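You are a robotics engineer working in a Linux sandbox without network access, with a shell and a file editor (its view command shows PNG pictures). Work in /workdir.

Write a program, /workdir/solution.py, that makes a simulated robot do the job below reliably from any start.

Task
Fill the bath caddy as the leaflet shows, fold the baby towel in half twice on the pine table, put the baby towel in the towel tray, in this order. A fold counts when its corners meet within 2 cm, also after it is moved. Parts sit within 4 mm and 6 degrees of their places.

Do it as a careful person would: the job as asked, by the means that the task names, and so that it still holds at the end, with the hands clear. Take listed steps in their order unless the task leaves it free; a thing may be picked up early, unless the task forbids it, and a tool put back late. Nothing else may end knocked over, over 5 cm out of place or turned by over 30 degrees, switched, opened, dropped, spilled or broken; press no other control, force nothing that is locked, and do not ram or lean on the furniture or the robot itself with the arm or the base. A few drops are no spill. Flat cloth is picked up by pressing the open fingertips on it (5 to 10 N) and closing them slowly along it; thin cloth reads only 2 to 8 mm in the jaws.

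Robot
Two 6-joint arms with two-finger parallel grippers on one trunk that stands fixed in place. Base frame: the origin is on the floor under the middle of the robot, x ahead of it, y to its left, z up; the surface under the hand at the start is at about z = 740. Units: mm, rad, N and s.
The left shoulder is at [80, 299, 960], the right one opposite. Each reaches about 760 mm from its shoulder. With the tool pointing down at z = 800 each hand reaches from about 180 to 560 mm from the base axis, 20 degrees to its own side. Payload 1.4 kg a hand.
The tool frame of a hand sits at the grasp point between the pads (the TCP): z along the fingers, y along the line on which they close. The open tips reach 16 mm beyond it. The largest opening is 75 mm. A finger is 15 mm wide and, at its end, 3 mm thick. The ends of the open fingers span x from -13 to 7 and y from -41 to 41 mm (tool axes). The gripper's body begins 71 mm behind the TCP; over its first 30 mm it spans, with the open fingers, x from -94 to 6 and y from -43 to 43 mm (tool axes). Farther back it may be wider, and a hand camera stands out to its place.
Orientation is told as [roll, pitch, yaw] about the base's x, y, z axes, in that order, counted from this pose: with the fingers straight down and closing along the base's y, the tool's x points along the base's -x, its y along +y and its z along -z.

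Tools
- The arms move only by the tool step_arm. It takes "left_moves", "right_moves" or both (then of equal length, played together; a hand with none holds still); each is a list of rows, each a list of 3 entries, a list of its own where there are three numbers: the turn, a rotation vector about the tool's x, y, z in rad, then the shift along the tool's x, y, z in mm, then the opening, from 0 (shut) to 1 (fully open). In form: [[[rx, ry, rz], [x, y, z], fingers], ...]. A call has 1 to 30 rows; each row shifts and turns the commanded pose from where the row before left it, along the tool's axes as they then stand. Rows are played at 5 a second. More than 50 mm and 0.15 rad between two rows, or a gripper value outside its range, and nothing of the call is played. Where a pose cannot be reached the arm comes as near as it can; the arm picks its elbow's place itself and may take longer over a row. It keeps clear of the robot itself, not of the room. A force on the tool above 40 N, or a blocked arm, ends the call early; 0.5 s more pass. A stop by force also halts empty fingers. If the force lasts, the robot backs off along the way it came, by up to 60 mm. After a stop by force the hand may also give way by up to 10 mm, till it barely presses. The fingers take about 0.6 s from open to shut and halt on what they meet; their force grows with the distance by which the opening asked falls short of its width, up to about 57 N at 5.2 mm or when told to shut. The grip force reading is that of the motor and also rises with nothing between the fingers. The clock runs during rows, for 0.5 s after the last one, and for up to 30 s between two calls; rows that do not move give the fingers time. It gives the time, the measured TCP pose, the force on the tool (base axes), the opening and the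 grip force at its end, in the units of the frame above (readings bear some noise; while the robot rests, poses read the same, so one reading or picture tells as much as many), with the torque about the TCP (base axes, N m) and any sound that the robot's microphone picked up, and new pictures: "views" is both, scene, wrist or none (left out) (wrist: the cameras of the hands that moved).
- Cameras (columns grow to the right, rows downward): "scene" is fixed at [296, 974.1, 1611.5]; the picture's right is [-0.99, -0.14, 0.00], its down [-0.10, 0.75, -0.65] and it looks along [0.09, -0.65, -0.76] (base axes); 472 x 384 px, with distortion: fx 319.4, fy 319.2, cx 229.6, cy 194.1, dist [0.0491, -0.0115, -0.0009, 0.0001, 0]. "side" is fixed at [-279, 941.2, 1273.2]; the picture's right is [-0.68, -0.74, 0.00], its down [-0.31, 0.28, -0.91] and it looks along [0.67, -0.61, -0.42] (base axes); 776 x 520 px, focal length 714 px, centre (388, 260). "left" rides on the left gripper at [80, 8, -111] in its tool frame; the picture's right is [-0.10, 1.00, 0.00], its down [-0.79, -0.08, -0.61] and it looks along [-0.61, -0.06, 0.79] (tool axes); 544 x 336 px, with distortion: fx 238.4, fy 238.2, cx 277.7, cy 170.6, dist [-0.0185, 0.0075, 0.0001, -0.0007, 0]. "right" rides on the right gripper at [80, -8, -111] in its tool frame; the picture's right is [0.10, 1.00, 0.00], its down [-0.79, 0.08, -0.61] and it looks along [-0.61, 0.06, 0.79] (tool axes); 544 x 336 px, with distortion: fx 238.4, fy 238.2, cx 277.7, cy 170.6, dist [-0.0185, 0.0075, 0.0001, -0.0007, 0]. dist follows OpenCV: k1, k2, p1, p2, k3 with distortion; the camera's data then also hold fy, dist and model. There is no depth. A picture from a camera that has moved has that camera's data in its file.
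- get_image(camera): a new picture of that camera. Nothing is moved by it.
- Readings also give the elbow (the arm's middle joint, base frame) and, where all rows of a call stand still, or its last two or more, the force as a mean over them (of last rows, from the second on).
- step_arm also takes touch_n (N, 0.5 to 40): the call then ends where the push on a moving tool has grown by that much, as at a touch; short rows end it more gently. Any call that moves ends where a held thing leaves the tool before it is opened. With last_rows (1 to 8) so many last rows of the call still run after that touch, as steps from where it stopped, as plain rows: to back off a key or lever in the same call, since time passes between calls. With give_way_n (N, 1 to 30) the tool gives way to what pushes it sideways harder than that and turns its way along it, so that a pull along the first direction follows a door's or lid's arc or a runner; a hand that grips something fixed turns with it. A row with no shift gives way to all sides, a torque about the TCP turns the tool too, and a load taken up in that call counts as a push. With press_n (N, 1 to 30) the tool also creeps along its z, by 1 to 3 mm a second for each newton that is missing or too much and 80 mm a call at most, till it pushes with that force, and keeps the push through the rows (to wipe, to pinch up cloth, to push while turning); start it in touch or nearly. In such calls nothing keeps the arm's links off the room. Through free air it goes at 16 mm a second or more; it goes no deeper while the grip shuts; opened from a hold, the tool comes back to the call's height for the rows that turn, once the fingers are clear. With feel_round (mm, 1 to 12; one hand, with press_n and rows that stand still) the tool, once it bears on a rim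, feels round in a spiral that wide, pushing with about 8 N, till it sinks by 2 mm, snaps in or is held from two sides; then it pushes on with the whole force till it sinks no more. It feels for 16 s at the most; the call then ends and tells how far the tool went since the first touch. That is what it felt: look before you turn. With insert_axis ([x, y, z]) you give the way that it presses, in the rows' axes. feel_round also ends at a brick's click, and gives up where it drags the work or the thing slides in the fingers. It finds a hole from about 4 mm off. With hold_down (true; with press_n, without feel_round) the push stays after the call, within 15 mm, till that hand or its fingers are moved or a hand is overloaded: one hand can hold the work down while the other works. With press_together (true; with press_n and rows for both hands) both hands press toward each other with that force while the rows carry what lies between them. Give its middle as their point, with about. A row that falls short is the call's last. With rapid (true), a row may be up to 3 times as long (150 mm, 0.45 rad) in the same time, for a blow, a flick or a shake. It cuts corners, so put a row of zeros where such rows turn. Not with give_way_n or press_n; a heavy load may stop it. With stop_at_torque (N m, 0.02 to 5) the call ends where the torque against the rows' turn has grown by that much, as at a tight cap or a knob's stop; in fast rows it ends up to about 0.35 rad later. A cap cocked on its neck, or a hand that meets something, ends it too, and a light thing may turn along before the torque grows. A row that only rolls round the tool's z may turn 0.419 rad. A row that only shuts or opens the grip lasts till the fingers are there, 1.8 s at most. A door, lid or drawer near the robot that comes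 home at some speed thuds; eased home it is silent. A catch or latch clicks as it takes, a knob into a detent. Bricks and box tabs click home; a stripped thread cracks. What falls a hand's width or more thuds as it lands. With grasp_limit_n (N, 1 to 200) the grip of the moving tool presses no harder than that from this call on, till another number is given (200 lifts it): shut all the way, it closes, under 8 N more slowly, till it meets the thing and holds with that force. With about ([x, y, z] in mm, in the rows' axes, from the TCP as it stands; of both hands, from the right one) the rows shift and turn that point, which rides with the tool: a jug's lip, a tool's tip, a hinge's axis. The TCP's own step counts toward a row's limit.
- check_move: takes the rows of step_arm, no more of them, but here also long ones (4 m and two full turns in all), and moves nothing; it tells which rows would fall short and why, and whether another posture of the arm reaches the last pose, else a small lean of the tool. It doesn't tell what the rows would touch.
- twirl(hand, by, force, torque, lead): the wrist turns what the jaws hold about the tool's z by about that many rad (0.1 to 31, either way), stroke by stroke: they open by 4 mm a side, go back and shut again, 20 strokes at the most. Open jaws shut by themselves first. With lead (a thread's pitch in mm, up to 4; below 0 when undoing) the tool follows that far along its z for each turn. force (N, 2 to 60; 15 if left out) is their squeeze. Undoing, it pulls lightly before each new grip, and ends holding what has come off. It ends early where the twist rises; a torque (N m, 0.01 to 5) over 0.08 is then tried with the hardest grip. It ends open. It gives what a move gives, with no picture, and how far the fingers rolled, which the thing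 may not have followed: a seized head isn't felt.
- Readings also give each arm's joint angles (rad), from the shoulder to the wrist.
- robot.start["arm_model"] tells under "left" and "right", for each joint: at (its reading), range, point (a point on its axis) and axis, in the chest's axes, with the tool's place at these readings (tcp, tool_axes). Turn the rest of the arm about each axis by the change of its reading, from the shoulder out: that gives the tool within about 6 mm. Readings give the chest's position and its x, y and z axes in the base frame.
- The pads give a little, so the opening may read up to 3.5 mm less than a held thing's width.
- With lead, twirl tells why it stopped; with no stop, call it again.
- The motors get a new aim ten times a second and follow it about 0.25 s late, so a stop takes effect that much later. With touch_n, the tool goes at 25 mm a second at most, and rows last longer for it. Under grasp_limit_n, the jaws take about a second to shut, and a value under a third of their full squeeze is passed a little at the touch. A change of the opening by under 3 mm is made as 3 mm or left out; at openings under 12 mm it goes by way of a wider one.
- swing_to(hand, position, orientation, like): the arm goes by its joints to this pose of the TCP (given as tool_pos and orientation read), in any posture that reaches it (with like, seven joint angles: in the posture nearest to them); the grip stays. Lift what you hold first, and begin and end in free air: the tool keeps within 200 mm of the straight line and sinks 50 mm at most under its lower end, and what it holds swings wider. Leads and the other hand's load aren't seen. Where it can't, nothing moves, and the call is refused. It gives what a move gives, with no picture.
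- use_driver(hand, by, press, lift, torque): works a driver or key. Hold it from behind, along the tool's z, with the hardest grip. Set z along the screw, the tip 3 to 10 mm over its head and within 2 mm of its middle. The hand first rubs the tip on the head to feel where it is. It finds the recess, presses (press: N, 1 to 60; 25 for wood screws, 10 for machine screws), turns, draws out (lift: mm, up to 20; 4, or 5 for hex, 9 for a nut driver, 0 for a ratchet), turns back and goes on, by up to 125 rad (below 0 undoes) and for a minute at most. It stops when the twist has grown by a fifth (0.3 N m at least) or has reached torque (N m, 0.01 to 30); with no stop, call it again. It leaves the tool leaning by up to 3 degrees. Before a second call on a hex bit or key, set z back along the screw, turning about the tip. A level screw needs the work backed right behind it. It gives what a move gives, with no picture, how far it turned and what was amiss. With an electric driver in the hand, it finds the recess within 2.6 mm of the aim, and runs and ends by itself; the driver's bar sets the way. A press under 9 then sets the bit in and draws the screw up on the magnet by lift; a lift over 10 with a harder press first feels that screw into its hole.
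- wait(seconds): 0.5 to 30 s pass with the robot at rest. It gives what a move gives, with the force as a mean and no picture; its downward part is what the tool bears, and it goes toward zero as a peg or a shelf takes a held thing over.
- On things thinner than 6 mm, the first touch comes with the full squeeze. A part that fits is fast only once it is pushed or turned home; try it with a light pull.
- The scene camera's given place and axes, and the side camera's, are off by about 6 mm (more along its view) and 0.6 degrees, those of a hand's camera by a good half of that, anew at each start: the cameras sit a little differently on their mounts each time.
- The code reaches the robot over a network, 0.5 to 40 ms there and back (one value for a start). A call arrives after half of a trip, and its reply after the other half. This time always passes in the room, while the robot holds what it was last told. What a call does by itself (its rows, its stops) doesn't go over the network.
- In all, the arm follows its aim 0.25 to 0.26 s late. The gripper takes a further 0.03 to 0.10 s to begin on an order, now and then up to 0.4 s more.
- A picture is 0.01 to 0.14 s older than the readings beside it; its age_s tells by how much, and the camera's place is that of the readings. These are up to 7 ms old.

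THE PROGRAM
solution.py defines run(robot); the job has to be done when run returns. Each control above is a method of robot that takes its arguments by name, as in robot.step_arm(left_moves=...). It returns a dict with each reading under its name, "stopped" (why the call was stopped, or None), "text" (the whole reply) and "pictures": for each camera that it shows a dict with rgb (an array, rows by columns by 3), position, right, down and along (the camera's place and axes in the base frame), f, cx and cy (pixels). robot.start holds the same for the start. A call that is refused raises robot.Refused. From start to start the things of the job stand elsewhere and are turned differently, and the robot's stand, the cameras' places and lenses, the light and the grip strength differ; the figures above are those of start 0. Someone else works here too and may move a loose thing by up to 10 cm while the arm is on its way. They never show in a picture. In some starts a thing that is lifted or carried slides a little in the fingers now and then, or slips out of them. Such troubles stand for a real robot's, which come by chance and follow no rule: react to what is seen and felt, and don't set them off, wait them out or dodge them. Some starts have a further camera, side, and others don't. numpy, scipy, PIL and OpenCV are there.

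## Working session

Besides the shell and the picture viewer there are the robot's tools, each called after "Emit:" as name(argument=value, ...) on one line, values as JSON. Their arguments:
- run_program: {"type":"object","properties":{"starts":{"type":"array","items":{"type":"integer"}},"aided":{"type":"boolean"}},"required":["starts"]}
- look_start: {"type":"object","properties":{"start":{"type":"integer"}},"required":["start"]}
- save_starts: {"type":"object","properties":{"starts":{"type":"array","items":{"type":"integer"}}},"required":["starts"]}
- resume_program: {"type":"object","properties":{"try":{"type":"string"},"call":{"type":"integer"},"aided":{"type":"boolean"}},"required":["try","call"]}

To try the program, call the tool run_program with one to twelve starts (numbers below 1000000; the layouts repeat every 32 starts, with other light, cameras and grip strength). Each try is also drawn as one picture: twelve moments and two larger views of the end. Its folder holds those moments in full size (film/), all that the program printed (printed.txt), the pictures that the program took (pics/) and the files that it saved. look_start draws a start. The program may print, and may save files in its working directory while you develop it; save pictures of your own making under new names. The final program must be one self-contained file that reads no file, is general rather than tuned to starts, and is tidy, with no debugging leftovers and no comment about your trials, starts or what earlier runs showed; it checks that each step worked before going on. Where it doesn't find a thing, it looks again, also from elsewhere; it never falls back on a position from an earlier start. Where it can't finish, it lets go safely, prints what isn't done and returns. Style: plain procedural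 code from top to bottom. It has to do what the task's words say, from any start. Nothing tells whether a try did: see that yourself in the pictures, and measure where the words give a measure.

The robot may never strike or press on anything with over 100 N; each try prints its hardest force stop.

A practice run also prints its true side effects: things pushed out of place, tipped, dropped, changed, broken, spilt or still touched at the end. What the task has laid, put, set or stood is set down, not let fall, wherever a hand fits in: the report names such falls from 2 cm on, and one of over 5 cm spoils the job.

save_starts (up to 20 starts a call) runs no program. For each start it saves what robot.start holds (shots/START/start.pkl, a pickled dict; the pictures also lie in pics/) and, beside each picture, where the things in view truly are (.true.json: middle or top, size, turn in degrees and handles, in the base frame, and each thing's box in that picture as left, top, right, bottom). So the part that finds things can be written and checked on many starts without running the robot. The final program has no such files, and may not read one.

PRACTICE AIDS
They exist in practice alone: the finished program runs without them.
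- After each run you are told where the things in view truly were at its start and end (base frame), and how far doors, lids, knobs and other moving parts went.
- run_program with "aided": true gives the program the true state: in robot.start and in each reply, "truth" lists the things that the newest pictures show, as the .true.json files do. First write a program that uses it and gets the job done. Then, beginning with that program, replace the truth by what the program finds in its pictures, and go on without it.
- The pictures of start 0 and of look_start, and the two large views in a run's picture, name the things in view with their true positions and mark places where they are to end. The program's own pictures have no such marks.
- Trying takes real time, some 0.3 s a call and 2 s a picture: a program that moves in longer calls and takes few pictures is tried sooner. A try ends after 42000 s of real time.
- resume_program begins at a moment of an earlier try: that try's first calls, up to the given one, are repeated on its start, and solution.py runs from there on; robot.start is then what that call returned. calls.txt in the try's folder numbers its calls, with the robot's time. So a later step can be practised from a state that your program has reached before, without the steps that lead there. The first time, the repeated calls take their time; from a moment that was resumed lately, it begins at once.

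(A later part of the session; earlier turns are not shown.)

```bash
cd /workdir && cat src/p1b_solids.py src/p2_cam.py
```

```text
# -------------------------------------------------------------------- solids
# A solid is a rounded box: the x and y of its middle, its half length and width,
# its corner radius, its foot and its top.

def gather(bodies):
    """The solids of (pose, solids) pairs as arrays."""
    rows = [(p + R @ [x, y, (foot + top) / 2], R, (length, width, (top - foot) / 2), radius)
            for (p, R), solids in bodies for x, y, length, width, radius, foot, top in solids]
    return Record(**dict(zip(("middles", "axes", "halves", "radii"), map(np.array, zip(*rows)))))


def clearance(spheres, solids):
    """The least gap between any sphere and any solid."""
    over = np.abs((spheres[None, :, :3] - solids.middles[:, None]) @ solids.axes) - solids.halves[:, None]
    x, y, z = over[..., 0] + solids.radii[:, None], over[..., 1] + solids.radii[:, None], over[..., 2]
    side = np.hypot(x.clip(0), y.clip(0)) + np.minimum(np.maximum(x, y), 0) - solids.radii[:, None]
    return (np.hypot(side.clip(0), z.clip(0)) + np.minimum(np.maximum(side, z), 0) - spheres[:, 3]).min()


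def screened(eye, points, solids):
    """Which points a solid hides from an eye."""
    if solids is None:
        return np.zeros(len(points), bool)
    start, way = (eye - solids.middles)[:, None] @ solids.axes, (points - eye) @ solids.axes + 1e-9
    a, b = (-solids.halves[:, None] - start) / way, (solids.halves[:, None] - start) / way
    enter, leave = np.minimum(a, b).max(2), np.maximum(a, b).min(2)
    return ((enter < leave) & (enter < 1) & (enter > 0)).any(0)

# ------------------------------------------------------------------- cameras

def view_of(picture):
    u, _, vt = np.linalg.svd(np.array([picture["right"], picture["down"], picture["along"]], float).T)
    return Record(rgb=np.ascontiguousarray(picture["rgb"]), p=np.array(picture["position"], float), R=u @ vt,
                  focal=np.array([picture["f"], picture.get("fy", picture["f"])], float),
                  centre=np.array([picture["cx"], picture["cy"]], float),
                  dist=np.array(picture.get("dist", np.zeros(5)), float),
                  hidden=np.zeros(picture["rgb"].shape[:2], bool))


def project(view, points, pose=None):
    """Pixels of points; those behind or far beside the camera land far outside the picture."""
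    p, R = pose or (view.p, view.R)
    local = (np.reshape(points, (-1, 3)) - p) @ R
    depth = np.maximum(local[:, 2], 1.0)
    x, y = local[:, 0] / depth, local[:, 1] / depth
    k1, k2, p1, p2 = view.dist[:4]
    r2 = np.minimum(x * x + y * y, 2.5)
    k = 1 + k1 * r2 + k2 * r2 * r2
    xy = np.c_[x * (k + 2 * p1 * y.clip(-2, 2) + 2 * p2 * x.clip(-2, 2)) + p2 * r2,
               y * (k + 2 * p1 * y.clip(-2, 2) + 2 * p2 * x.clip(-2, 2)) + p1 * r2]
    return xy.clip(-30, 30) * view.focal + view.centre


def on_level(view, pixels, z):
    """Where the rays through pixels meet the height z."""
    K = np.array([[view.focal[0], 0, view.centre[0]], [0, view.focal[1], view.centre[1]], [0, 0, 1]])
    xy = cv2.undistortPoints(np.reshape(pixels, (-1, 1, 2)).astype(float), K, view.dist)[:, 0]
    rays = np.c_[xy, np.ones(len(xy))] @ view.R.T
    return view.p + rays * ((z - view.p[2]) / np.minimum(rays[:, 2], -0.02))[:, None]


def sample(image, pixels):
    """Values of a float image between its pixels."""
    grid = np.reshape(pixels, (len(pixels), -1, 2)).astype(np.float32)
    values = cv2.remap(image, grid[..., 0], grid[..., 1], cv2.INTER_LINEAR, borderMode=cv2.BORDER_REPLICATE)
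    return values.reshape(np.shape(pixels)[:-1] + image.shape[2:])


def in_sight(view, pixels, border=3):
    height, width = view.hidden.shape
    col, row = np.moveaxis(np.asarray(pixels), -1, 0)
    inside = (col >= border) & (col < width - border) & (row >= border) & (row < height - border)
    return inside & ~view.hidden[row.clip(0, height - 1).astype(int), col.clip(0, width - 1).astype(int)]


def from_above(view, image, centre, size, z, scale):
    """The image as a map of the level z (rows along y, columns along x), and where that is in sight."""
    x, y = np.meshgrid(*(centre[k] + (np.arange(int(size[k] / scale)) - (int(size[k] / scale) - 1) / 2) * scale for k in (0, 1)))
    pixels = project(view, np.stack([x, y, np.full_like(x, z)], -1)).reshape(*x.shape, 2)
    return sample(image, pixels), in_sight(view, pixels, 1)


def gripper_mask(rgb):
    """The pixels of the black gripper, which reaches into the picture from below."""
    soft = cv2.GaussianBlur(rgb, (5, 5), 0).astype(np.float32)
    light, spread = soft.max(2), soft.max(2) - soft.min(2)
    limit = 0.42 * np.percentile(light[:len(light) // 2], 70)
    dark = cv2.morphologyEx(((light < limit) & (spread < 0.45 * limit)).astype(np.uint8), cv2.MORPH_OPEN, np.ones((3, 3)))
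    labels = cv2.connectedComponents(dark)[1]
    counts = np.bincount(labels[-30:, labels.shape[1] // 3:-labels.shape[1] // 3].ravel(), minlength=2)
    return cv2.dilate((labels == counts[1:].argmax() + 1).astype(np.uint8), np.ones((7, 7))) > 0


def look(arm):
    """A new picture of the hand's camera, with its calibrated pose."""
    take_readings(arm, arm.robot.wait(seconds=0.5))
    view = view_of(arm.robot.get_image(camera=arm.hand)["pictures"][arm.hand])
    view.angles, view.tool = gear_angles(arm), tool_pose(arm)
    view.p, view.R = view.tool[0] + view.tool[1] @ arm.mount[0], view.tool[1] @ arm.mount[1]
    view.hidden = gripper_mask(view.rgb)
    return balance(view)


def shifted(pose, change):
    """A pose moved by change: a shift, and a turn in mrad about its own origin."""
    return pose[0] + change[:3], rot(np.multiply(change[3:6], 1e-3)) @ pose[1]


def robust_step(J, residuals, scale, prior, prior_offset, worth=1.0):
    """The Gauss-Newton step under a Cauchy loss, and its information matrix."""
    step = np.zeros(J.shape[1])
    for _ in range(6):
        weights = worth / (1 + ((residuals + J @ step) / scale) ** 2) / scale ** 2
        information = J.T @ (J * weights[:, None])
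        step = -np.linalg.solve(information + prior, J.T @ (weights * residuals) + prior @ prior_offset)
    return step, information


def strongest(profiles, offsets):
    """The place and height of each profile's peak; the height is 0 where it lies at an end."""
    best = profiles.argmax(1)
    k, i = best.clip(1, len(offsets) - 2), np.arange(len(best))
    a, b, c = profiles[i, k - 1], profiles[i, k], profiles[i, k + 1]
    place = offsets[k] + (offsets[1] - offsets[0]) * np.clip((a - c) / (2 * (a - 2 * b + c) - 1e-6), -1, 1)
    return place, np.where(best == k, b, 0)


# ----------------------------------------------------------------- the caddy
# Its frame: the middle of its foot, x toward the small holes, y toward the bottles' row.

CADDY_HOLES = [(-101, 40, 21), (-45, 40, 19.5), (11, 40, 18), (67, 40, 16), (116, 37, 7.25), (116, -35, 8.25)]


def caddy_edges():
    """Points on the caddy's upper edges, the way to their bright side, and the walls that must face away."""
    points, bright, wall = [], [], []
    for x, y, radius in CADDY_HOLES:
        for a in np.linspace(0, 2 * np.pi, 24 if radius > 10 else 14, endpoint=False):
            points.append([x + radius * np.cos(a), y + radius * np.sin(a), 40])
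            bright.append([np.cos(a), np.sin(a), 0])
            wall.append(0)
    for a, b, z, toward, low in [((-133, 71), (133, 71), 40, (0, -1), 0), ((133, -71), (133, 71), 40, (-1, 0), 0),
                                 ((-133, 9), (-133, 71), 40, (1, 0), 0), ((99, -71), (133, -71), 40, (0, 1), 0),
                                 ((-123, 9), (91, 9), 40, (0, 1), 0), ((99, -71), (99, 9), 40, (1, 0), 0),
                                 ((-133, -70.5), (91, -70.5), 33, (0, 1), 1), ((-132.7, -70), (-132.7, -3), 33, (1, 0), 1)]:
        for t in np.linspace(0.06, 0.94, int(np.hypot(*np.subtract(a, b)) / 6.5)):
            points.append([*np.add(np.multiply(a, 1 - t), np.multiply(b, t)), z])
            bright.append([*toward, 0])
            wall.append(low)
    return np.array(points, float), np.array(bright, float), np.array(wall, bool)


CADDY_EDGES = caddy_edges()


def fit_caddy(view, pose, spread, searches, screens=None):
    """Fit the caddy's edges from a guess of its pose, whose six errors are about spread (mm, mrad).
    Gives the pose, the share of the edges in sight that agree, their number and the fit's information."""
    points, bright, low_wall = CADDY_EDGES
    image = cv2.GaussianBlur(view.rgb.min(2).astype(np.float32), (0, 0), 0.7)
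    prior = np.diag(np.r_[1 / np.square(spread), 6.0])
    change = np.zeros(7)
    for search in searches:
        p, R = shifted(pose, change)
        world, toward = points @ R.T + p, bright @ R.T
        pixels = project(view, world)
        along = project(view, world + 0.2 * np.cross(toward, R[:, 2])) - pixels
        along /= np.linalg.norm(along, axis=1)[:, None] + 1e-9
        normal = np.c_[-along[:, 1], along[:, 0]]
        normal *= np.sign(((project(view, world + 0.2 * toward) - pixels) * normal).sum(1))[:, None]
        offsets = np.arange(-search - 1, search + 1.01, 0.25)
        spots = pixels[:, None] + offsets[:, None] * normal[:, None]
        profiles = sum(sample(image, spots + k * along[:, None]) for k in (-1, 0, 1)) / 3
        found, contrast = strongest(profiles[:, 8:] - profiles[:, :-8], offsets[4:-4])
        seen = in_sight(view, pixels, 5) & ~screened(view.p, world, screens) & (~low_wall | (((view.p - world) * toward).sum(1) > 0))
        good = seen & (contrast > 12)
        if good.sum() < 25:
            return pose, 0.0, 0, np.zeros((6, 6))
        columns = [((project(view, points[good] @ Rk.T + pk) - pixels[good]) * normal[good]).sum(1) / 0.05
                   for pk, Rk in (shifted(pose, change + 0.05 * e) for e in np.eye(7)[:6])]
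        J = np.column_stack(columns + [np.ones(good.sum())])
        step, information = robust_step(J, change[6] - found[good], max(search / 4, 0.4), prior, change)
        residuals = change[6] - found[good] + J @ step
        change += step
    information = information[:6, :6] - np.outer(information[:6, 6], information[6, :6]) / (information[6, 6] + 6)
    agree = int((np.abs(residuals) < 0.7).sum())
    return shifted(pose, change), agree / seen.sum(), agree, information


def caddy_candidates(view, centre, size, yaws):
    """Poses at which a map of the picture looks like the caddy's top, best first."""
    white = cv2.GaussianBlur(view.rgb.min(2).astype(np.float32), (0, 0), 0.8)
    chart, seen = from_above(view, white, centre, size, TABLE + 40, 3.0)
    if seen.sum() < 2000:
        return []
    chart = np.where(seen, np.maximum(chart, 0.8 * np.median(chart[seen])), np.median(chart[seen])).astype(np.float32)
    found = []
    for yaw in yaws:
        def corners(points):
            return np.int32((np.array(points) @ rot_z(yaw)[:2, :2].T / 3 + 55) * 16)
        template = np.zeros((111, 111), np.float32)
        cv2.fillPoly(template, [corners([(-133, 71), (133, 71), (133, -71), (-133, -71)])], 0.6, shift=4)
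        cv2.fillPoly(template, [corners([(-133, 71), (133, 71), (133, -71), (99, -71), (99, 9), (-133, 9)])], 1, shift=4)
        for x, y, radius in CADDY_HOLES:
            cv2.circle(template, corners([(x, y)])[0].tolist(), int(radius * 16 / 3), 0, -1, shift=4)
        _, score, _, (col, row) = cv2.minMaxLoc(cv2.matchTemplate(chart, cv2.GaussianBlur(template, (0, 0), 1), cv2.TM_CCOEFF_NORMED))
        xy = centre[:2] + (np.array([col, row]) + 55 - (np.array(chart.shape[::-1]) - 1) / 2) * 3
        found.append((score, (np.r_[xy, TABLE], rot_z(yaw))))
    return [pose for score, pose in sorted(found, key=lambda item: -item[0]) if score > 0.3]


def search_caddy(view, centre, size, yaws, spread):
    """The best fit of the caddy within a part of the table, or None."""
    fits = [fit_caddy(view, pose, spread, (12, 9, 6, 6, 4, 3, 2, 2)) for pose in caddy_candidates(view, centre, size, yaws)[:5]]
    fits = [fit for fit in fits if fit[1] > 0.6 and fit[2] > 110]
    return max(fits, key=lambda fit: fit[2]) if fits else None


# --------------------------------------------------------------- calibration

def solve_calibration(arm, shots, caddy, caddy_spread):
    """Set the joint offsets, the shoulder's shift and the camera's mount that best explain the
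    caddy's fits in shots. Gives the caddy's pose."""
    arm.shift = np.zeros(3)
    working = [inverse(arm, shoulder(arm) + [x, 0, -150], tool_axes(0, 0.1)) for x in (300, 400)]

    def unpack(x):
        mount = (arm.given_mount[0] + x[9:12], rot(x[12:15] * 1e-3) @ arm.given_mount[1])
        return x[:6] * 1e-3, x[6:9], mount, shifted(caddy, [x[15], x[16], 0, 0, 0, x[17]])

    def residuals(x):
        offsets, shift, mount, (p, R) = unpack(x)
        out = [x[:6] / [15, 12, 15, 80, 50, 50], shift / 25, x[9:12] / 3.5, x[12:15] / 6.5, x[15:] / caddy_spread]
        out += [(forward(arm, q + offsets)[0] + shift - forward(arm, q)[0]) / 7 for q in working]
        for view, (seen_p, seen_R), weight in shots:
            tool_p, tool_R = forward(arm, view.angles + offsets)
            turn = tool_R @ mount[1] @ view.R.T
            miss = tool_p + shift + tool_R @ mount[0] + turn @ (seen_p - view.p) - p
            out.append(weight @ np.r_[miss, 1e3 * rot_vector(turn @ seen_R @ R.T)])
        return np.concatenate(out)

    arm.offsets, arm.shift, arm.mount, caddy = unpack(least_squares(residuals, np.zeros(18), loss="soft_l1", f_scale=2.0).x)
    return caddy


def calibration_postures(arm, caddy, count):
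    """Postures, as unlike each other as can be, from which the hand's camera sees the caddy."""
    random, found = np.random.default_rng(0), []
    nearest = max(230, np.linalg.norm((caddy[0] - shoulder(arm))[:2]) - 400)
    for _ in range(3000):
        turn = heading(arm, caddy[0])
        R = rot_z(turn) @ rot_y(-random.uniform(-0.1, 0.9)) @ rot_x(random.uniform(-0.35, 0.35)) @ tool_axes(random.uniform(-1.3, 1.3))
        p = caddy[0] + 30 * UP - R @ (random.uniform(nearest, nearest + 180) * np.array([-0.3, 0, 0.95]) + arm.mount[0])
        q = motors_for(arm, p, R)
        camera = p + R @ arm.mount[0]
        if (slack(q) > 0.08 and 1.2 < q[2] < 2.3 and min(p[2], camera[2] - 20) > 925 and 230 < p[0] < caddy[0][0] + 30
                and camera[0] > 190 and (p[1] > 150 if arm.side > 0 else p[1] < 260)):
            found.append(q)
    chosen = [arm.q]
    while found and len(chosen) <= count:
        gaps = np.linalg.norm((np.array(found)[:, None] - chosen) * [2, 1.5, 1, 1, 1.5, 0.6], axis=2).min(1)
        chosen.append(found.pop(gaps.argmax()))
    ordered = [chosen.pop(0)]
    while chosen:
        ordered.append(chosen.pop(int(np.argmin([np.abs(q - ordered[-1]).max() for q in chosen]))))
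    return ordered[1:]


def calibrate(arm, caddy, caddy_spread, count):
    """Calibrate the arm from several pictures of the caddy. Gives the caddy's pose."""
    shots, guess = [], caddy
    for q in calibration_postures(arm, caddy, count + 4):
        swing(arm, q)
        view = look(arm)
        fit = fit_caddy(view, guess, [10, 10, 10, 30, 30, 30], (10, 6, 4, 2, 2)) if len(shots) > 1 else None
        if fit is None or fit[1] < 0.7 or fit[2] < 110:
            fit = search_caddy(view, guess[0], (560, 560), yaw_of(guess[1]) + np.radians([-8, -4, 0, 4, 8]), [30, 30, 25, 90, 90, 90])
        if fit is not None:
            doubt = np.linalg.inv(fit[3] + 1e-6 * np.eye(6)) + np.diag(np.square([0.5, 0.5, 0.4, 1.5, 1.5, 1.5]))
            shots.append((view, fit[0], np.linalg.cholesky(np.linalg.inv(doubt)).T))
            guess = solve_calibration(arm, shots, caddy, caddy_spread)
        if len(shots) == count:
            break
    if len(shots) < 3:
        raise Trouble("the " + arm.hand + " hand's camera did not see the caddy well enough")
    return guess


def find_caddy(arm):
    """Look for the caddy from above, from one place after another."""
    for x, y in [(400, 350), (450, 250), (450, 480), (330, 350), (500, 350)]:
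        swing(arm, motors_for(arm, [x, y, 1000], tool_axes(0, 0.1 + max(x - 420, 0) * 0.003)))
        fit = search_caddy(look(arm), np.array([500, y]), (760, 860), np.radians(np.arange(0, 360, 6)), [30, 30, 25, 90, 90, 90])
        if fit is not None:
            return np.r_[fit[0][0][:2], TABLE], rot_z(yaw_of(fit[0][1]))
    raise Trouble("the caddy was not found")
```

```bash
cd /workdir && cat src/p3_see.py src/p4_things.py
```

```text
# ------------------------------------------------------------ seeing things
# A thing is a list of convex parts, each with its corner points and its colours.

WOOD = np.float32([0.8, 0.675, 0.49])
HUES = {"yellow": (49, 9, 0.62), "orange": (21, 9, 0.66), "red": (0, 9, 0.52), "pink": (341, 11, 0.34),
        "lilac": (295, 50, 0.14), "blue": (216, 11, 0.42), "sky": (196, 14, 0.25), "teal": (165, 28, 0.24),
        "green": (108, 24, 0.42), "beech": (32, 7, 0.47), "pine": (35, 9, 0.24)}


def ramp(values, middle, width):
    return np.clip((values - middle) / width + 0.5, 0, 1)


def balance(view):
    """Give the view its picture with the light and the colour cast taken out, judged by the table's wood."""
    soft = cv2.GaussianBlur(view.rgb.astype(np.float32), (0, 0), 0.6) / 255
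    hue, saturation, value = cv2.split(cv2.cvtColor(soft, cv2.COLOR_RGB2HSV))
    wood = (hue > 22) & (hue < 48) & (saturation > 0.25) & (saturation < 0.62) & (value > 0.25) & ~view.hidden
    wood &= value > 0.8 * np.percentile(value[wood], 60) if wood.sum() > 500 else False
    view.image = soft * (WOOD / np.median(soft[wood], 0) if wood.any() else 1)
    view.hsv, view.maps = cv2.split(cv2.cvtColor(view.image, cv2.COLOR_RGB2HSV)), {}
    return view


def colour_map(view, colours):
    """How much each pixel has the first of some colours; the others count half."""
    if colours not in view.maps:
        hue, saturation, value = view.hsv
        if " " in colours:
            first, other = colours.split(" ", 1)
            chart = np.maximum(colour_map(view, first), 0.5 * colour_map(view, other))
        elif colours == "white":
            chart = ramp(-saturation, -0.2, 0.1) * ramp(value, 0.42, 0.15)
        else:
            middle, width, least = HUES[colours]
            chart = ramp(-np.abs(wrap(hue - middle, 360)), -width, 6) * ramp(saturation, least, 0.12) * ramp(value, 0.14, 0.08)
        view.maps[colours] = chart.astype(np.float32)
    return view.maps[colours]


def turned(*rings, sides=28):
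    """The corner points of a turned shape with these (height, radius) rings."""
    angles = np.linspace(0, 2 * np.pi, sides, endpoint=False)
    return np.array([[r * np.cos(a), r * np.sin(a), z] for z, r in rings for a in angles]) * [1.003, 1.003, 1]


def oval(centre, radii):
    angles = np.linspace(-np.pi / 2, np.pi / 2, 11)
    return turned(*zip(np.sin(angles), np.cos(angles)), sides=20) * 1.005 * np.array(radii) + centre


def block(length, width, *rings):
    """The corner points of a box with these (height, corner radius, inset) rings."""
    return np.array([[np.sign(np.cos(a)) * (length / 2 - r) + (r - inset) * np.cos(a),
                      np.sign(np.sin(a)) * (width / 2 - r) + (r - inset) * np.sin(a), z]
                     for z, r, inset in rings
                     for a in (np.arange(4)[:, None] * np.pi / 2 + np.linspace(0.01, np.pi / 2 - 0.01, 5)).ravel()])


def plate(length, width, height):
    return np.array([[x * length / 2, y * width / 2, z] for x in (-1, 1) for y in (-1, 1) for z in (0, height)])


def facing(view, parts, pose):
    """The parts, a plate as those of its faces that are not seen from behind or so slantwise that they shine."""
    points, colours = parts[0]
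    if len(points) > 8:
        return parts
    eye = placed(view.p, invert(pose))
    faces = [points[list(face)] for face in ((1, 5, 7, 3), (0, 2, 6, 4), (0, 1, 3, 2), (4, 6, 7, 5), (0, 4, 5, 1), (2, 3, 7, 6))]
    return [(face, colours) for face in faces if unit(face.mean(0) - points.mean(0)) @ unit(eye - face.mean(0)) > 0.13]


def hulls(view, parts, pose):
    """For each part, the corner points that bound it in the picture, and their pixels."""
    found = []
    for points, _ in parts:
        local = (placed(points, pose) - view.p) @ view.R
        order = cv2.convexHull(np.float32(local[:, :2] / np.maximum(local[:, 2:], 1)), returnPoints=False)[:, 0]
        found.append((points[order], project(view, placed(points[order], pose))))
    return found


def silhouette(view, parts, pose, grow=0):
    mask = np.zeros(view.hidden.shape, np.uint8)
    for _, pixels in hulls(view, parts, pose):
        cv2.fillPoly(mask, [np.int32(pixels * 4)], 1, shift=2)
    return cv2.dilate(mask, np.ones((2 * grow + 1, 2 * grow + 1))) > 0


def outline(view, parts, pose, screens):
    """For each part, points along the edges that it shows, their pixels, the way out of it and its colours."""
    parts = facing(view, parts, pose)
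    rims = hulls(view, parts, pose)
    depths = [np.linalg.norm(placed(points.mean(0), pose) - view.p) for points, _ in parts]
    edges = []
    for k, (points, pixels) in enumerate(rims):
        points, pixels = np.vstack([points, points[:1]]), np.vstack([pixels, pixels[:1]])
        run = np.r_[0, np.cumsum(np.linalg.norm(np.diff(pixels, axis=0), axis=1) + 1e-6)]
        at = np.linspace(0, run[-1], int(np.clip(run[-1] / 2.5, 12, 160)), endpoint=False)
        points, before, after = (np.column_stack([np.interp(at + lead, run, axis, period=run[-1]) for axis in points.T])
                                 for lead in (0, -0.7, 0.7))
        pixels = project(view, placed(points, pose))
        along = project(view, placed(after, pose)) - project(view, placed(before, pose))
        outward = along[:, ::-1] * [1, -1] / (np.linalg.norm(along, axis=1)[:, None] + 1e-9)
        keep = in_sight(view, pixels, 4) & ~screened(view.p, placed(points, pose), screens)
        for j, (_, other) in enumerate(rims):
            if j != k and (depths[j] < depths[k] or parts[j][1] == parts[k][1]):
                keep &= np.array([cv2.pointPolygonTest(np.float32(other), spot, True) < -0.8 for spot in pixels.tolist()])
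        edges.append((points[keep], pixels[keep], outward[keep], parts[k][1]))
    return edges


def find_edges(view, colours, pixels, outward, search):
    """How far out from each pixel the picture shows the edge of a part, and how sure that is (0 to 1)."""
    offsets = np.arange(-search - 3, search + 3.01, 0.5)
    spots = pixels[:, None] + offsets[:, None] * outward[:, None]
    along = outward[:, None, ::-1] * [1, -1]
    profiles = sum(sample(view.image, spots + k * along) for k in (-1, 0, 1)) / 3
    change = np.linalg.norm(profiles[:, 7:-3] - profiles[:, 3:-7], axis=2)
    colour = sample(colour_map(view, colours), spots)
    fitting = 0.15 + np.clip(np.maximum(colour[:, :-10], 0.8 * colour[:, 3:-7]) - colour[:, 10:], 0, 0.85)
    worth = np.minimum(change / 0.12, 1) * fitting
    peak = np.zeros(change.shape, bool)
    peak[:, 1:-1] = (change[:, 1:-1] >= change[:, :-2]) & (change[:, 1:-1] > change[:, 2:])
    k = (peak * worth * (1 + change) * (1 - 0.3 * np.abs(offsets[5:-5]) / search)).argmax(1).clip(1, change.shape[1] - 2)
    i = np.arange(len(k))
    a, b, c = change[i, k - 1], change[i, k], change[i, k + 1]
    return offsets[5 + k] + 0.25 * np.clip((a - c) / (a - 2 * b + c - 1e-6), -1, 1), (peak * worth)[i, k]


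def freedom(pose, shifts, turns, frame=None):
    """The ways in which a pose may be wrong: so many mm along and mrad about the axes of a frame."""
    origin, axes = frame or (pose[0], np.eye(3))
    ways = [np.r_[axis * size, 0, 0, 0] for axis, size in zip(axes.T, shifts)]
    return np.array(ways + [size * np.r_[np.cross(axis, pose[0] - origin) * 1e-3, axis] for axis, size in zip(axes.T, turns)]).T


def fit_outline(views, parts, pose, ways, screens, searches=(8, 5, 3, 2, 2)):
    """Fit a thing's outline from a guess of its pose. Gives the pose, the share of the outline
    in sight that the pictures bear out, and the number of points in sight."""
    change = np.zeros(7)
    for search in searches:
        at = shifted(pose, ways @ change[:6])
        rows, gaps, weights, plain = [], [], [], []
        for view in views:
            for points, pixels, outward, colours in outline(view, parts, at, screens):
                if len(points):
                    found, sure = find_edges(view, colours, pixels, outward, search)
                    rows.append(np.column_stack([((project(view, placed(points, shifted(at, 0.05 * e))) - pixels) * outward).sum(1) / 0.05
                                                 for e in np.eye(6)]) @ ways)
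                    gaps.append(0.3 * change[6] - found)
                    weights.append(sure)
                    plain.append(np.full(len(sure), 0.3 if colours == "beech" else 1))
        if sum(map(len, gaps)) < 12:
            return pose, 0.0, 0
        gaps, weights = np.concatenate(gaps), np.concatenate(weights)
        J = np.column_stack([np.vstack(rows), np.full(len(gaps), 0.3)])
        step = robust_step(J, gaps, max(search / 3.5, 0.55), np.eye(7), change, weights / 2)[0]
        change += step
    agree = (np.abs(gaps + J @ step) < 1.1) * np.minimum(weights / 0.4, 1)
    return shifted(pose, ways @ change[:6]), np.average(agree, weights=np.concatenate(plain)), len(agree)

# ---------------------------------------------------------------- the things
# Each has its frame at the middle of its foot. A grip is the point that is held, how far the
# tips reach past it, the width there, the directions in which the jaws may close and how little
# it is liked. A release is a lift and a tilt off the place that make room for the fingers.

FLOOR = 6.0
YAWS = 24
ANY_WAY, ACROSS_Y, ACROSS_X = range(YAWS), (0, YAWS // 2), (YAWS // 4, 3 * YAWS // 4)


def new_thing(name, place, parts, solids, grips, **traits):
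    traits = dict(dict(alike=YAWS, socket=False, foot=0.0, stand=None, squeeze=35.0, releases=[], fallen=[rot_x(np.pi / 2)]), **traits)
    return Record(name=name, place=np.array([*place, FLOOR]), parts=parts, solids=solids, grips=grips,
                  points=np.vstack([points for points, _ in parts]), pose=None, placed=False, **traits)


def bottle(name, colours, x, r, h):
    body = turned((0, r - 1.5), (1.5, r), (h - 40, r), (h - 31, 0.73 * r + 2.7), (h - 23.5, 0.36 * r + 6.4), (h - 18, 9.7))
    return new_thing(name, (x, 40), [(body, colours), (turned((h - 18, 12), (h - 2, 12), (h, 10)), "white")],
                     [(0, 0, r, r, r, 0, h - 32), (0, 0, *[r / 2 + 6.5] * 3, 0, h - 22), (0, 0, 12, 12, 12, 0, h)],
                     [((0, 0, max(h - 48, 54)), 11, 2 * r, ANY_WAY, 0), ((0, 0, h - 9), 8, 24, ANY_WAY, 4)], socket=True)


def divider(name, x):
    return new_thing(name, (x, -29), [(plate(4, 74, 46), "teal")], [(0, 0, 2, 37, 0, 0, 46)],
                     [((0, 0, 35), 14, 4, ACROSS_X, 0)], alike=2, socket=True, foot=6.0, stand=(0, 0, 9, 28, 0, -6, 15),
                     squeeze=45.0, fallen=[rot_y(np.pi / 2)])


def leaflet_parts():
    """The things for the caddy, in the leaflet's order."""
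    body = np.maximum(oval((0, 0, 13.7), (25.5, 18.7, 18.4)), [-99, -99, 0])
    return [
        divider("first divider", -55), divider("second divider", 21),
        new_thing("soap", (-93, -29), [(block(52, 36, (0, 12, 1.5), (3, 12, 0.6), (12, 12, 0), (23, 12, 1.9)), "lilac")],
                  [(0, 0, 26, 18, 10, 0, 24)], [((0, 0, 12), 8, 36, ACROSS_Y, 0), ((0, 0, 14), 5, 52, ACROSS_X, 1)],
                  alike=2, squeeze=20.0, releases=[(9, rot_y(-0.12)), (13, rot_y(-0.12)), (18, rot_y(-0.08))]),
        new_thing("cream jar", (-17, -29), [(turned((34, 22.7), (44, 22.7), (46, 20.5)), "red"), (turned((0, 22.2), (34, 22.2)), "white")],
                  [(0, 0, 23, 23, 23, 0, 47)], [((0, 0, 38), 10, 46, ANY_WAY, 0)], fallen=[rot_x(np.pi / 2), rot_x(np.pi)]),
        new_thing("duck", (59, -29), [(body, "yellow"), (oval((11, 0, 37), [12] * 3), "yellow"), (oval((-21.3, 0, 25.6), [5.6] * 3), "yellow"),
                                      (oval((25.3, 0, 34.8), (4.9, 5.8, 2.6)), "orange")],
                  [(0, 0, 26, 19, 19, 0, 27), (11, 0, 12, 12, 12, 0, 49)],
                  [((0, 0, 14), 10, 37, ACROSS_Y, 0), ((11, 0, 37), 6, 24, [k for k in ANY_WAY if k % 12 not in (4, 5, 6, 7, 8)], 3)],
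                  alike=1, squeeze=8.0, fallen=[rot_x(1.4), rot_x(-1.4)]),
        bottle("bath foam bottle", "yellow white", -101, 20, 125), bottle("shampoo bottle", "blue", -45, 18.5, 118),
        bottle("body milk bottle", "pink white", 11, 17, 108), bottle("massage oil bottle", "green", 67, 15, 98),
        new_thing("thermometer", (116, 37), [(turned((9.5, 4.8), (13.5, 6.25), (99, 6.25), (102.5, 5), (104, 3.5)), "orange")], [(0, 0, 6.5, 6.5, 6.5, 0, 104)],
                  [((0, 0, 60), 12, 13, ANY_WAY, 0), ((0, 0, 88), 12, 13, ANY_WAY, 2)], socket=True, foot=5.0, stand=(0, 0, 22, 22, 22, -5, 27)),
        new_thing("hairbrush", (116, -35), [(oval((8.5, 0, 106), (7.4, 13, 10.5)), "white"), (oval((0, 0, 104), (6.2, 15.7, 15.7)), "beech"),
                                            (turned((0, 7.25), (80, 7.25), (88, 4.8)), "beech")],
                  [(0, 0, 7.5, 7.5, 7.5, 0, 88), (4, 0, 11, 15, 6, 88, 120)], [((3.5, 0, 104), 14, 20, ACROSS_X, 0)],
                  alike=1, socket=True, foot=5.0, stand=(0, 31, 22, 52, 0, -5, 27), fallen=[rot_y(-np.pi / 2), rot_y(np.pi / 2)])]


CADDY_SOLIDS = [(0, 40, 133, 31, 0, 0, 40), (115, 0, 18, 71, 0, 0, 40), (0, -69, 133, 2, 0, 0, 33), (-131, 0, 2, 71, 0, 0, 33),
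                *[(x, y, 7, 3.5, 0, 0, 33) for x in (-55, 21) for y in (-63.5, 5.5)]]
LEAFLET_SLOPE = 0.47
LEAFLET_SOLID = (100, 0, 100, 212, 0, 0, 300)
ROBOT_SOLIDS = [(40, 0, 120, 435, 0, 780, 864), (60, 300, 55, 55, 50, 860, 1000), (60, -300, 55, 55, 50, 860, 1000)]


def is_upright(pose):
    return pose[1][2, 2] > 0.97


def probe_scores(views, probes, spots, turn):
    """How well points of known colours bear out each of some places, for a thing turned so."""
    total, count = np.zeros(len(spots)), np.full(len(spots), 0.4)
    for view in views:
        for points, colours in probes:
            pixels = project(view, spots[:, None] + points @ turn.T).reshape(len(spots), -1, 2)
            seen = in_sight(view, pixels) / (len(points) * len(probes))
            total += (sample(colour_map(view, colours), pixels) * seen).sum(1)
            count += seen.sum(1)
    return total / count


def grid(centre, half_x, half_y, step):
    return centre + np.array([[x, y, 0] for x in np.arange(-half_x, half_x + 1, step) for y in np.arange(-half_y, half_y + 1, step)])


def colour_spots(views, thing, height, known):
    """Places near which a picture shows a patch of the thing's colour, of about its size, each with that picture."""
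    points, colours = thing.parts[0]
    size = np.sort(np.ptp(points, axis=0))[1:].prod()
    spots = []
    for view in views:
        patch = (colour_map(view, colours.split()[0]) > 0.5) & ~view.hidden
        _, _, stats, middles = cv2.connectedComponentsWithStats(cv2.morphologyEx(np.uint8(patch), cv2.MORPH_OPEN, np.ones((2, 2))))
        for area, spot in zip(stats[1:, 4], on_level(view, middles, TABLE + height)[1:]):
            share = area * (np.linalg.norm(spot - view.p) / view.focal[0]) ** 2 / size
            if area > 14 and 0.06 < share < 5 and 130 < spot[0] < 860 and -150 < spot[1] < 1000:
                spots.append((min(share, 1) - screened(view.p, 3 * spot[None] - 2 * view.p, known)[0], spot, view))
    chosen = []
    for _, spot, view in sorted(spots, key=lambda item: -item[0]):
        if all(np.linalg.norm(spot - other) > 25 or view is not seen_in for other, seen_in in chosen):
            chosen.append((spot, view))
    return chosen[:18]


def fit_resting(views, thing, pose, spread, screens):
    """Fit a resting thing in each picture. Gives the best picture's pose and share, the most points
    in sight, and how much all the pictures together speak for it."""
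    tilt, rise = (5, 1.5) if is_upright(pose) else (120, 4)
    fits = [fit_outline([view], thing.parts, pose, freedom(pose, [spread, spread, rise], [tilt, tilt, 20 * spread]), screens, (12, 8, 5, 3, 2, 2))
            for view in views if in_sight(view, project(view, placed(thing.points, pose))).any()]
    pose, share, _ = max(fits, key=lambda fit: (fit[1] - 0.3) * min(fit[2], 70), default=(pose, 0, 0))
    return Record(pose=pose, share=share, count=max((fit[2] for fit in fits), default=0),
                  support=sum((fit[1] - 0.3) * min(fit[2], 70) for fit in fits))


def search_thing(views, thing, tip, others, hints):
    """The best fit of a thing anywhere on the table, standing (tip is no turn) or tipped over, or None."""
    standing = tip[2, 2] > 0.9
    lift = thing.foot if standing else -(thing.points @ tip[2]).min()
    middle, solids = thing.parts[0][0].mean(0), gather(others)
    random = np.random.default_rng(0)
    probes = [(random.dirichlet(np.full(len(points), 1.2 / len(points)), 30) @ points, colours) for points, colours in thing.parts]
    yaws = np.linspace(0, 2 * np.pi / (thing.alike if standing else 1), 1 if standing and thing.alike == YAWS else YAWS, endpoint=False)

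    def is_free(pose):
        return clearance(np.array([[*placed(middle, pose), 0]]), solids) > 2

    guesses = []
    for spot, view in colour_spots(views, thing, lift + middle @ tip[2], solids) + [(spot, None) for spot in hints]:
        options = []
        for turn in (rot_z(yaw) @ tip for yaw in yaws):
            spots = grid(np.r_[(spot - turn @ middle)[:2], TABLE + lift], *[21 if len(yaws) > 1 else 48] * 2, 3)
            scores = probe_scores(views, probes, spots, turn) + (probe_scores([view], probes, spots, turn) if view else 0.5)
            options.append((scores.max(), (spots[scores.argmax()], turn)))
        guesses += sorted((option for option in options if is_free(option[1])), key=lambda item: -item[0])[:3]
    fits = [fit_resting(views, thing, pose, 10, gather(others + [(pose, [thing.stand])]) if standing and thing.stand else solids)
            for score, pose in sorted(guesses, key=lambda item: -item[0])[:14] if score > 0.6]
    return max((fit for fit in fits if is_free(fit.pose) and fit.share > 0.45 and fit.support > 6), key=lambda fit: fit.support, default=None)


def find_leaflet(views):
    """The pose of the leaflet's foot: white above it, wood before and beside it."""
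    margin = [[LEAFLET_SLOPE * z, y, z] for z in (7, 14) for y in range(-200, 201, 25)] + [[LEAFLET_SLOPE * z, y, z] for z in (40, 80, 120) for y in (-203, 203)]
    wood = [[-9, y, 0] for y in range(-200, 201, 25)] + [[x, y, 0] for x in (0, 5, 10, 15) for y in (-222, 222)]
    probes = [(np.array(margin, float), "white"), (np.array(wood, float), "pine")]
    spots = grid(np.array([700, 400, TABLE]), 200, 300, 10)
    scores = [(probe_scores(views, probes, spots, rot_z(yaw)), yaw) for yaw in np.radians(np.arange(-36, 37, 3))]
    best, yaw = max(scores, key=lambda item: item[0].max())
    return (spots[best.argmax()], rot_z(yaw)), best.max()
```

```bash
cd /workdir && cat src/p5_plan.py
```

```text
# ------------------------------------------------------------------ planning

LEANS = np.arange(-1.3, 1.31, 0.1)
APPROACH = 70.0
GRIP_GAP, RELEASE_GAP = 7.0, 2.0
PALM = np.array([[x, y, -70, 17] for x in (-79, -56, -32, -9) for y in (-28, 0, 28)] + [[-44, 0, z, 33] for z in (-100, -130, -166)]
                + [[x, 8, -125, 16] for x in (5, 30, 55)] + [[88, 8, -118, 23]], float)


def finger_spheres(opening):
    """Spheres (x, y, z, radius) that fill the two fingers."""
    spheres = []
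    for z in (14.5, 10, 5, 0, -6, -13, -21, -30, -40, -52):
        radius = np.interp(z, [-47, -27, -7, 3, 16], [23, 15, 9, 6, 3]) / 2
        back = np.interp(z, [-48, -42, -33, -7, 16], [-93, -63, -45, -23, -5])
        spheres += [[x, side * (opening / 2 + radius), z, radius] for side in (1, -1)
                    for x in np.linspace(back + radius, 7 - radius, int((7 - back) / max(2 * radius, 7)) + 2)]
    return np.array(spheres)


def hand_spheres(opening):
    return np.vstack([finger_spheres(opening), PALM])


def arm_spheres(arm, q, spheres):
    """The tool's spheres and those of the wrist and forearm, in the room."""
    p, R, points, axes = chain(arm, q + arm.offsets)
    links = [[*points[4] - 63 * axes[4], 42], [*points[3], 48], [*0.7 * points[3] + 0.3 * points[2], 45]]
    return np.vstack([np.c_[spheres[:, :3] @ R.T + p, spheres[:, 3]], links])


def bodies(world, but=()):
    """The pose and solids of all that is known to stand about."""
    found = [((np.zeros(3), np.eye(3)), ROBOT_SOLIDS), (world.caddy, CADDY_SOLIDS), *world.stands.values()]
    if world.leaflet is not None:
        found.append(((world.leaflet[0], world.leaflet[1] @ rot_y(np.arctan(LEAFLET_SLOPE))), [LEAFLET_SOLID]))
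    return found + [(thing.pose, thing.solids) for thing in world.things
                    if thing.pose is not None and all(thing is not other for other in but)]


def obstacles(world, but=()):
    return gather(bodies(world, but))


def lowest(spheres):
    return (spheres[:, 2] - spheres[:, 3]).min()


def grasps_of(thing):
    """Every way to hold a thing, with the tool's pose in the thing's frame."""
    own = gather([((np.zeros(3), np.eye(3)), thing.solids)])
    grasps = []
    for number, (point, bite, width, ways, dislike) in enumerate(thing.grips):
        for way in ways:
            for step, lean in enumerate(LEANS):
                R = tool_axes(2 * np.pi * way / YAWS, lean)
                p = point - R[:, 2] * (16 - bite)
                if clearance(np.c_[PALM[:, :3] @ R.T + p, PALM[:, 3]], own) > 1:
                    grasps.append(Record(key=(number, way, step), tool=(p, R), point=np.array(point, float), width=width, dislike=dislike))
    return grasps


def grasp_cost(arm, solids, pose, grasp, spheres, lift):
    """How awkward it is to come to a thing at this pose with open jaws, and to lift it; inf if it can't be done."""
    p, R = compose(pose, grasp.tool)
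    if R[2, 2] > -0.2 or abs(R[2, 1]) > 0.3:
        return np.inf
    postures = []
    for offset in (0 * UP, lift * UP, -APPROACH * R[:, 2], lift / 2 * UP, -APPROACH / 2 * R[:, 2]):
        postures.append(motors_for(arm, p + offset, R))
        if slack(postures[-1]) < 0.035:
            return np.inf
    spheres = np.vstack([arm_spheres(arm, q, spheres) for q in postures])
    free, room = clearance(spheres, solids), min(map(slack, postures))
    if free < 0 or lowest(spheres) < TABLE + 0.5:
        return np.inf
    return ((max(10 - free, 0) / 3) ** 2 + (max(0.15 - room, 0) / 0.07) ** 2 + (max(1.15 - min(q[2] for q in postures), 0) / 0.25) ** 2
            + 3 * (1 + R[2, 2]) * (3 if R[2, 0] > 0 else 1) + (postures[0][5] / 2) ** 2)


def grasp_costs(arm, solids, pose, grasps, gap, lift):
    hands = {width: hand_spheres(min(width + 2 * gap, 75)) for width in {grasp.width for grasp in grasps}}
    return np.array([grasp_cost(arm, solids, pose, grasp, hands[grasp.width], lift) for grasp in grasps])


def ways_to_put(arm, solids, thing, grasps, pose, lift):
    """For each grasp, the cost of setting the thing at a pose or at the best one that is alike, and that pose."""
    costs = dict(zip((grasp.key for grasp in grasps), grasp_costs(arm, solids, pose, grasps, RELEASE_GAP, lift)))
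    best = [min((costs.get((number, (way + turn) % YAWS, step), np.inf), turn) for turn in range(0, YAWS, YAWS // thing.alike))
            for number, way, step in (grasp.key for grasp in grasps)]
    return np.array([cost for cost, _ in best]), [(pose[0], pose[1] @ rot_z(2 * np.pi * turn / YAWS)) for _, turn in best]


def place_of(caddy, thing):
    return compose(caddy, (thing.place, np.eye(3)))


def cheapest(picks, puts, grasps, final):
    costs, poses = puts
    k = (picks + costs).argmin()
    return Record(cost=picks[k] + costs[k], grasp=grasps[k], goal=poses[k], final=final)


def free_spot(solids, avoid=()):
    """An empty spot of the table within easy reach, away from the points to avoid."""
    def worth(spot):
        gap = min([clearance(np.array([[*spot + 20 * UP, 0]]), solids), *(np.linalg.norm(spot - point) - 130 for point in avoid)])
        return min(gap, 90) - 0.1 * np.linalg.norm(spot[:2] - [350, 350])
    return max(grid(np.array([430, 500, TABLE]), 90, 240, 15), key=worth)


def halts(thing, solids):
    """Standing poses at which a thing may be gripped anew: turned where it stands, or at a free spot."""
    poses = []
    if is_upright(thing.pose) and thing.alike < YAWS:
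        poses += [(thing.pose[0], rot_z(turn) @ thing.pose[1]) for turn in np.radians([-120, -90, -60, -30, 30, 60, 90, 120])]
    if not thing.foot:
        spot = free_spot(solids)
        poses += [(spot, rot_z(yaw)) for yaw in np.arange(0, 2 * np.pi / thing.alike - 0.01, np.pi / 6)]
    return poses


def plan_transfer(arm, world, thing, gone=()):
    """The grasp for a thing and the pose to bring it to: its place or, where no grasp does for both, a halt on the way."""
    solids, grasps = obstacles(world, [thing, *gone]), grasps_of(thing)
    dislikes = np.array([grasp.dislike for grasp in grasps])
    picks = grasp_costs(arm, solids, thing.pose, grasps, GRIP_GAP, 45) + dislikes
    puts = []
    for lift, tilt in [(0, np.eye(3)), *thing.releases]:
        costs, poses = ways_to_put(arm, solids, thing, grasps, compose(place_of(world.caddy, thing), (lift * UP, tilt)), 50 - lift)
        puts.append((costs + lift / 3, poses))
    plans = [cheapest(picks, put, grasps, True) for put in puts]
    last = np.min([costs for costs, _ in puts], 0) + dislikes
    if min(plan.cost for plan in plans) > 10 + picks.min() + last.min():
        for halt in halts(thing, solids):
            costs, poses = ways_to_put(arm, solids, thing, grasps, halt, 30)
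            if halt[0] is thing.pose[0]:
                costs, poses = grasp_costs(arm, solids, halt, grasps, GRIP_GAP, 5), [halt] * len(grasps)
            plans.append(cheapest(picks, (costs, poses), grasps, False))
            if np.isfinite(plans[-1].cost):
                plans[-1].cost += 8 + (grasp_costs(arm, solids, halt, grasps, GRIP_GAP, 45) + last).min()
    return min(plans, key=lambda plan: plan.cost)


def plan_aside(arm, world, thing, avoid):
    solids, grasps = obstacles(world, [thing]), grasps_of(thing)
    picks = grasp_costs(arm, solids, thing.pose, grasps, GRIP_GAP, 45) + [grasp.dislike for grasp in grasps]
    spot = free_spot(solids, avoid)
    return min((cheapest(picks, ways_to_put(arm, solids, thing, grasps, (spot, rot_z(yaw)), 30), grasps, False)
                for yaw in np.arange(0, 2 * np.pi / thing.alike - 0.01, np.pi / 4)), key=lambda plan: plan.cost)


def next_move(arm, world, thing):
    """The thing to move and its plan: this one, or first another that stands in the hand's way."""
    plan = plan_transfer(arm, world, thing)
    ends = [thing.pose[0], place_of(world.caddy, thing)[0]]
    ends += [end - 120 * rot_z(heading(arm, end))[:, 0] for end in ends]
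    loose = [other for other in world.things if other is not thing and other.pose is not None and not other.placed and not other.foot]
    loose.sort(key=lambda other: min(np.linalg.norm(other.pose[0] - end) for end in ends))
    for count in range(1, len(loose) + 1 if plan.cost > 20 else 0):
        if plan_transfer(arm, world, thing, loose[:count]).cost < min(plan.cost - 12, 30):
            aside = plan_aside(arm, world, loose[count - 1], ends)
            if np.isfinite(aside.cost):
                return loose[count - 1], aside
    if not np.isfinite(plan.cost):
        raise Trouble("no way to grip the " + thing.name + " was found")
    return thing, plan


def raised(arm, q, spheres, height):
    """A posture above the given one in which the spheres are over a height, leaning as far as that takes."""
    p, R = forward(arm, q + arm.offsets)
    turn = rot_z(heading(arm, p))
    for lean in sorted(np.arange(-0.7, 0.91, 0.05), key=abs):
        leaned = turn @ rot_y(-lean) @ turn.T @ R
        rise = max(height - p[2] - ((spheres[:, :3] @ leaned[2]) - spheres[:, 3]).min(), 0)
        above = motors_for(arm, p + rise * UP, leaned)
        if slack(above) > 0.02:
            return above
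    return q


def route(arm, solids, spheres, goal, least):
    """Postures to a goal on the lowest way over a least height that keeps the spheres clear."""
    def gap(q):
        body = arm_spheres(arm, q, spheres)
        return min(clearance(body, solids), lowest(body) - TABLE)

    wanted, ways = min(22, gap(arm.q) - 2, gap(goal) - 2), []
    for height in np.arange(least, TABLE + 231, 20):
        stops = [arm.q, raised(arm, arm.q, spheres, height), raised(arm, goal, spheres, height), goal]
        legs = [joint_line(a, b, 0.06) for a, b in zip(stops, stops[1:])]
        ways.append((min(min(map(gap, legs[0] + legs[2])) - wanted, min(map(gap, legs[1])) - 22), legs))
        if ways[-1][0] >= 0:
            break
    return max(ways, key=lambda way: way[0])[1]
```

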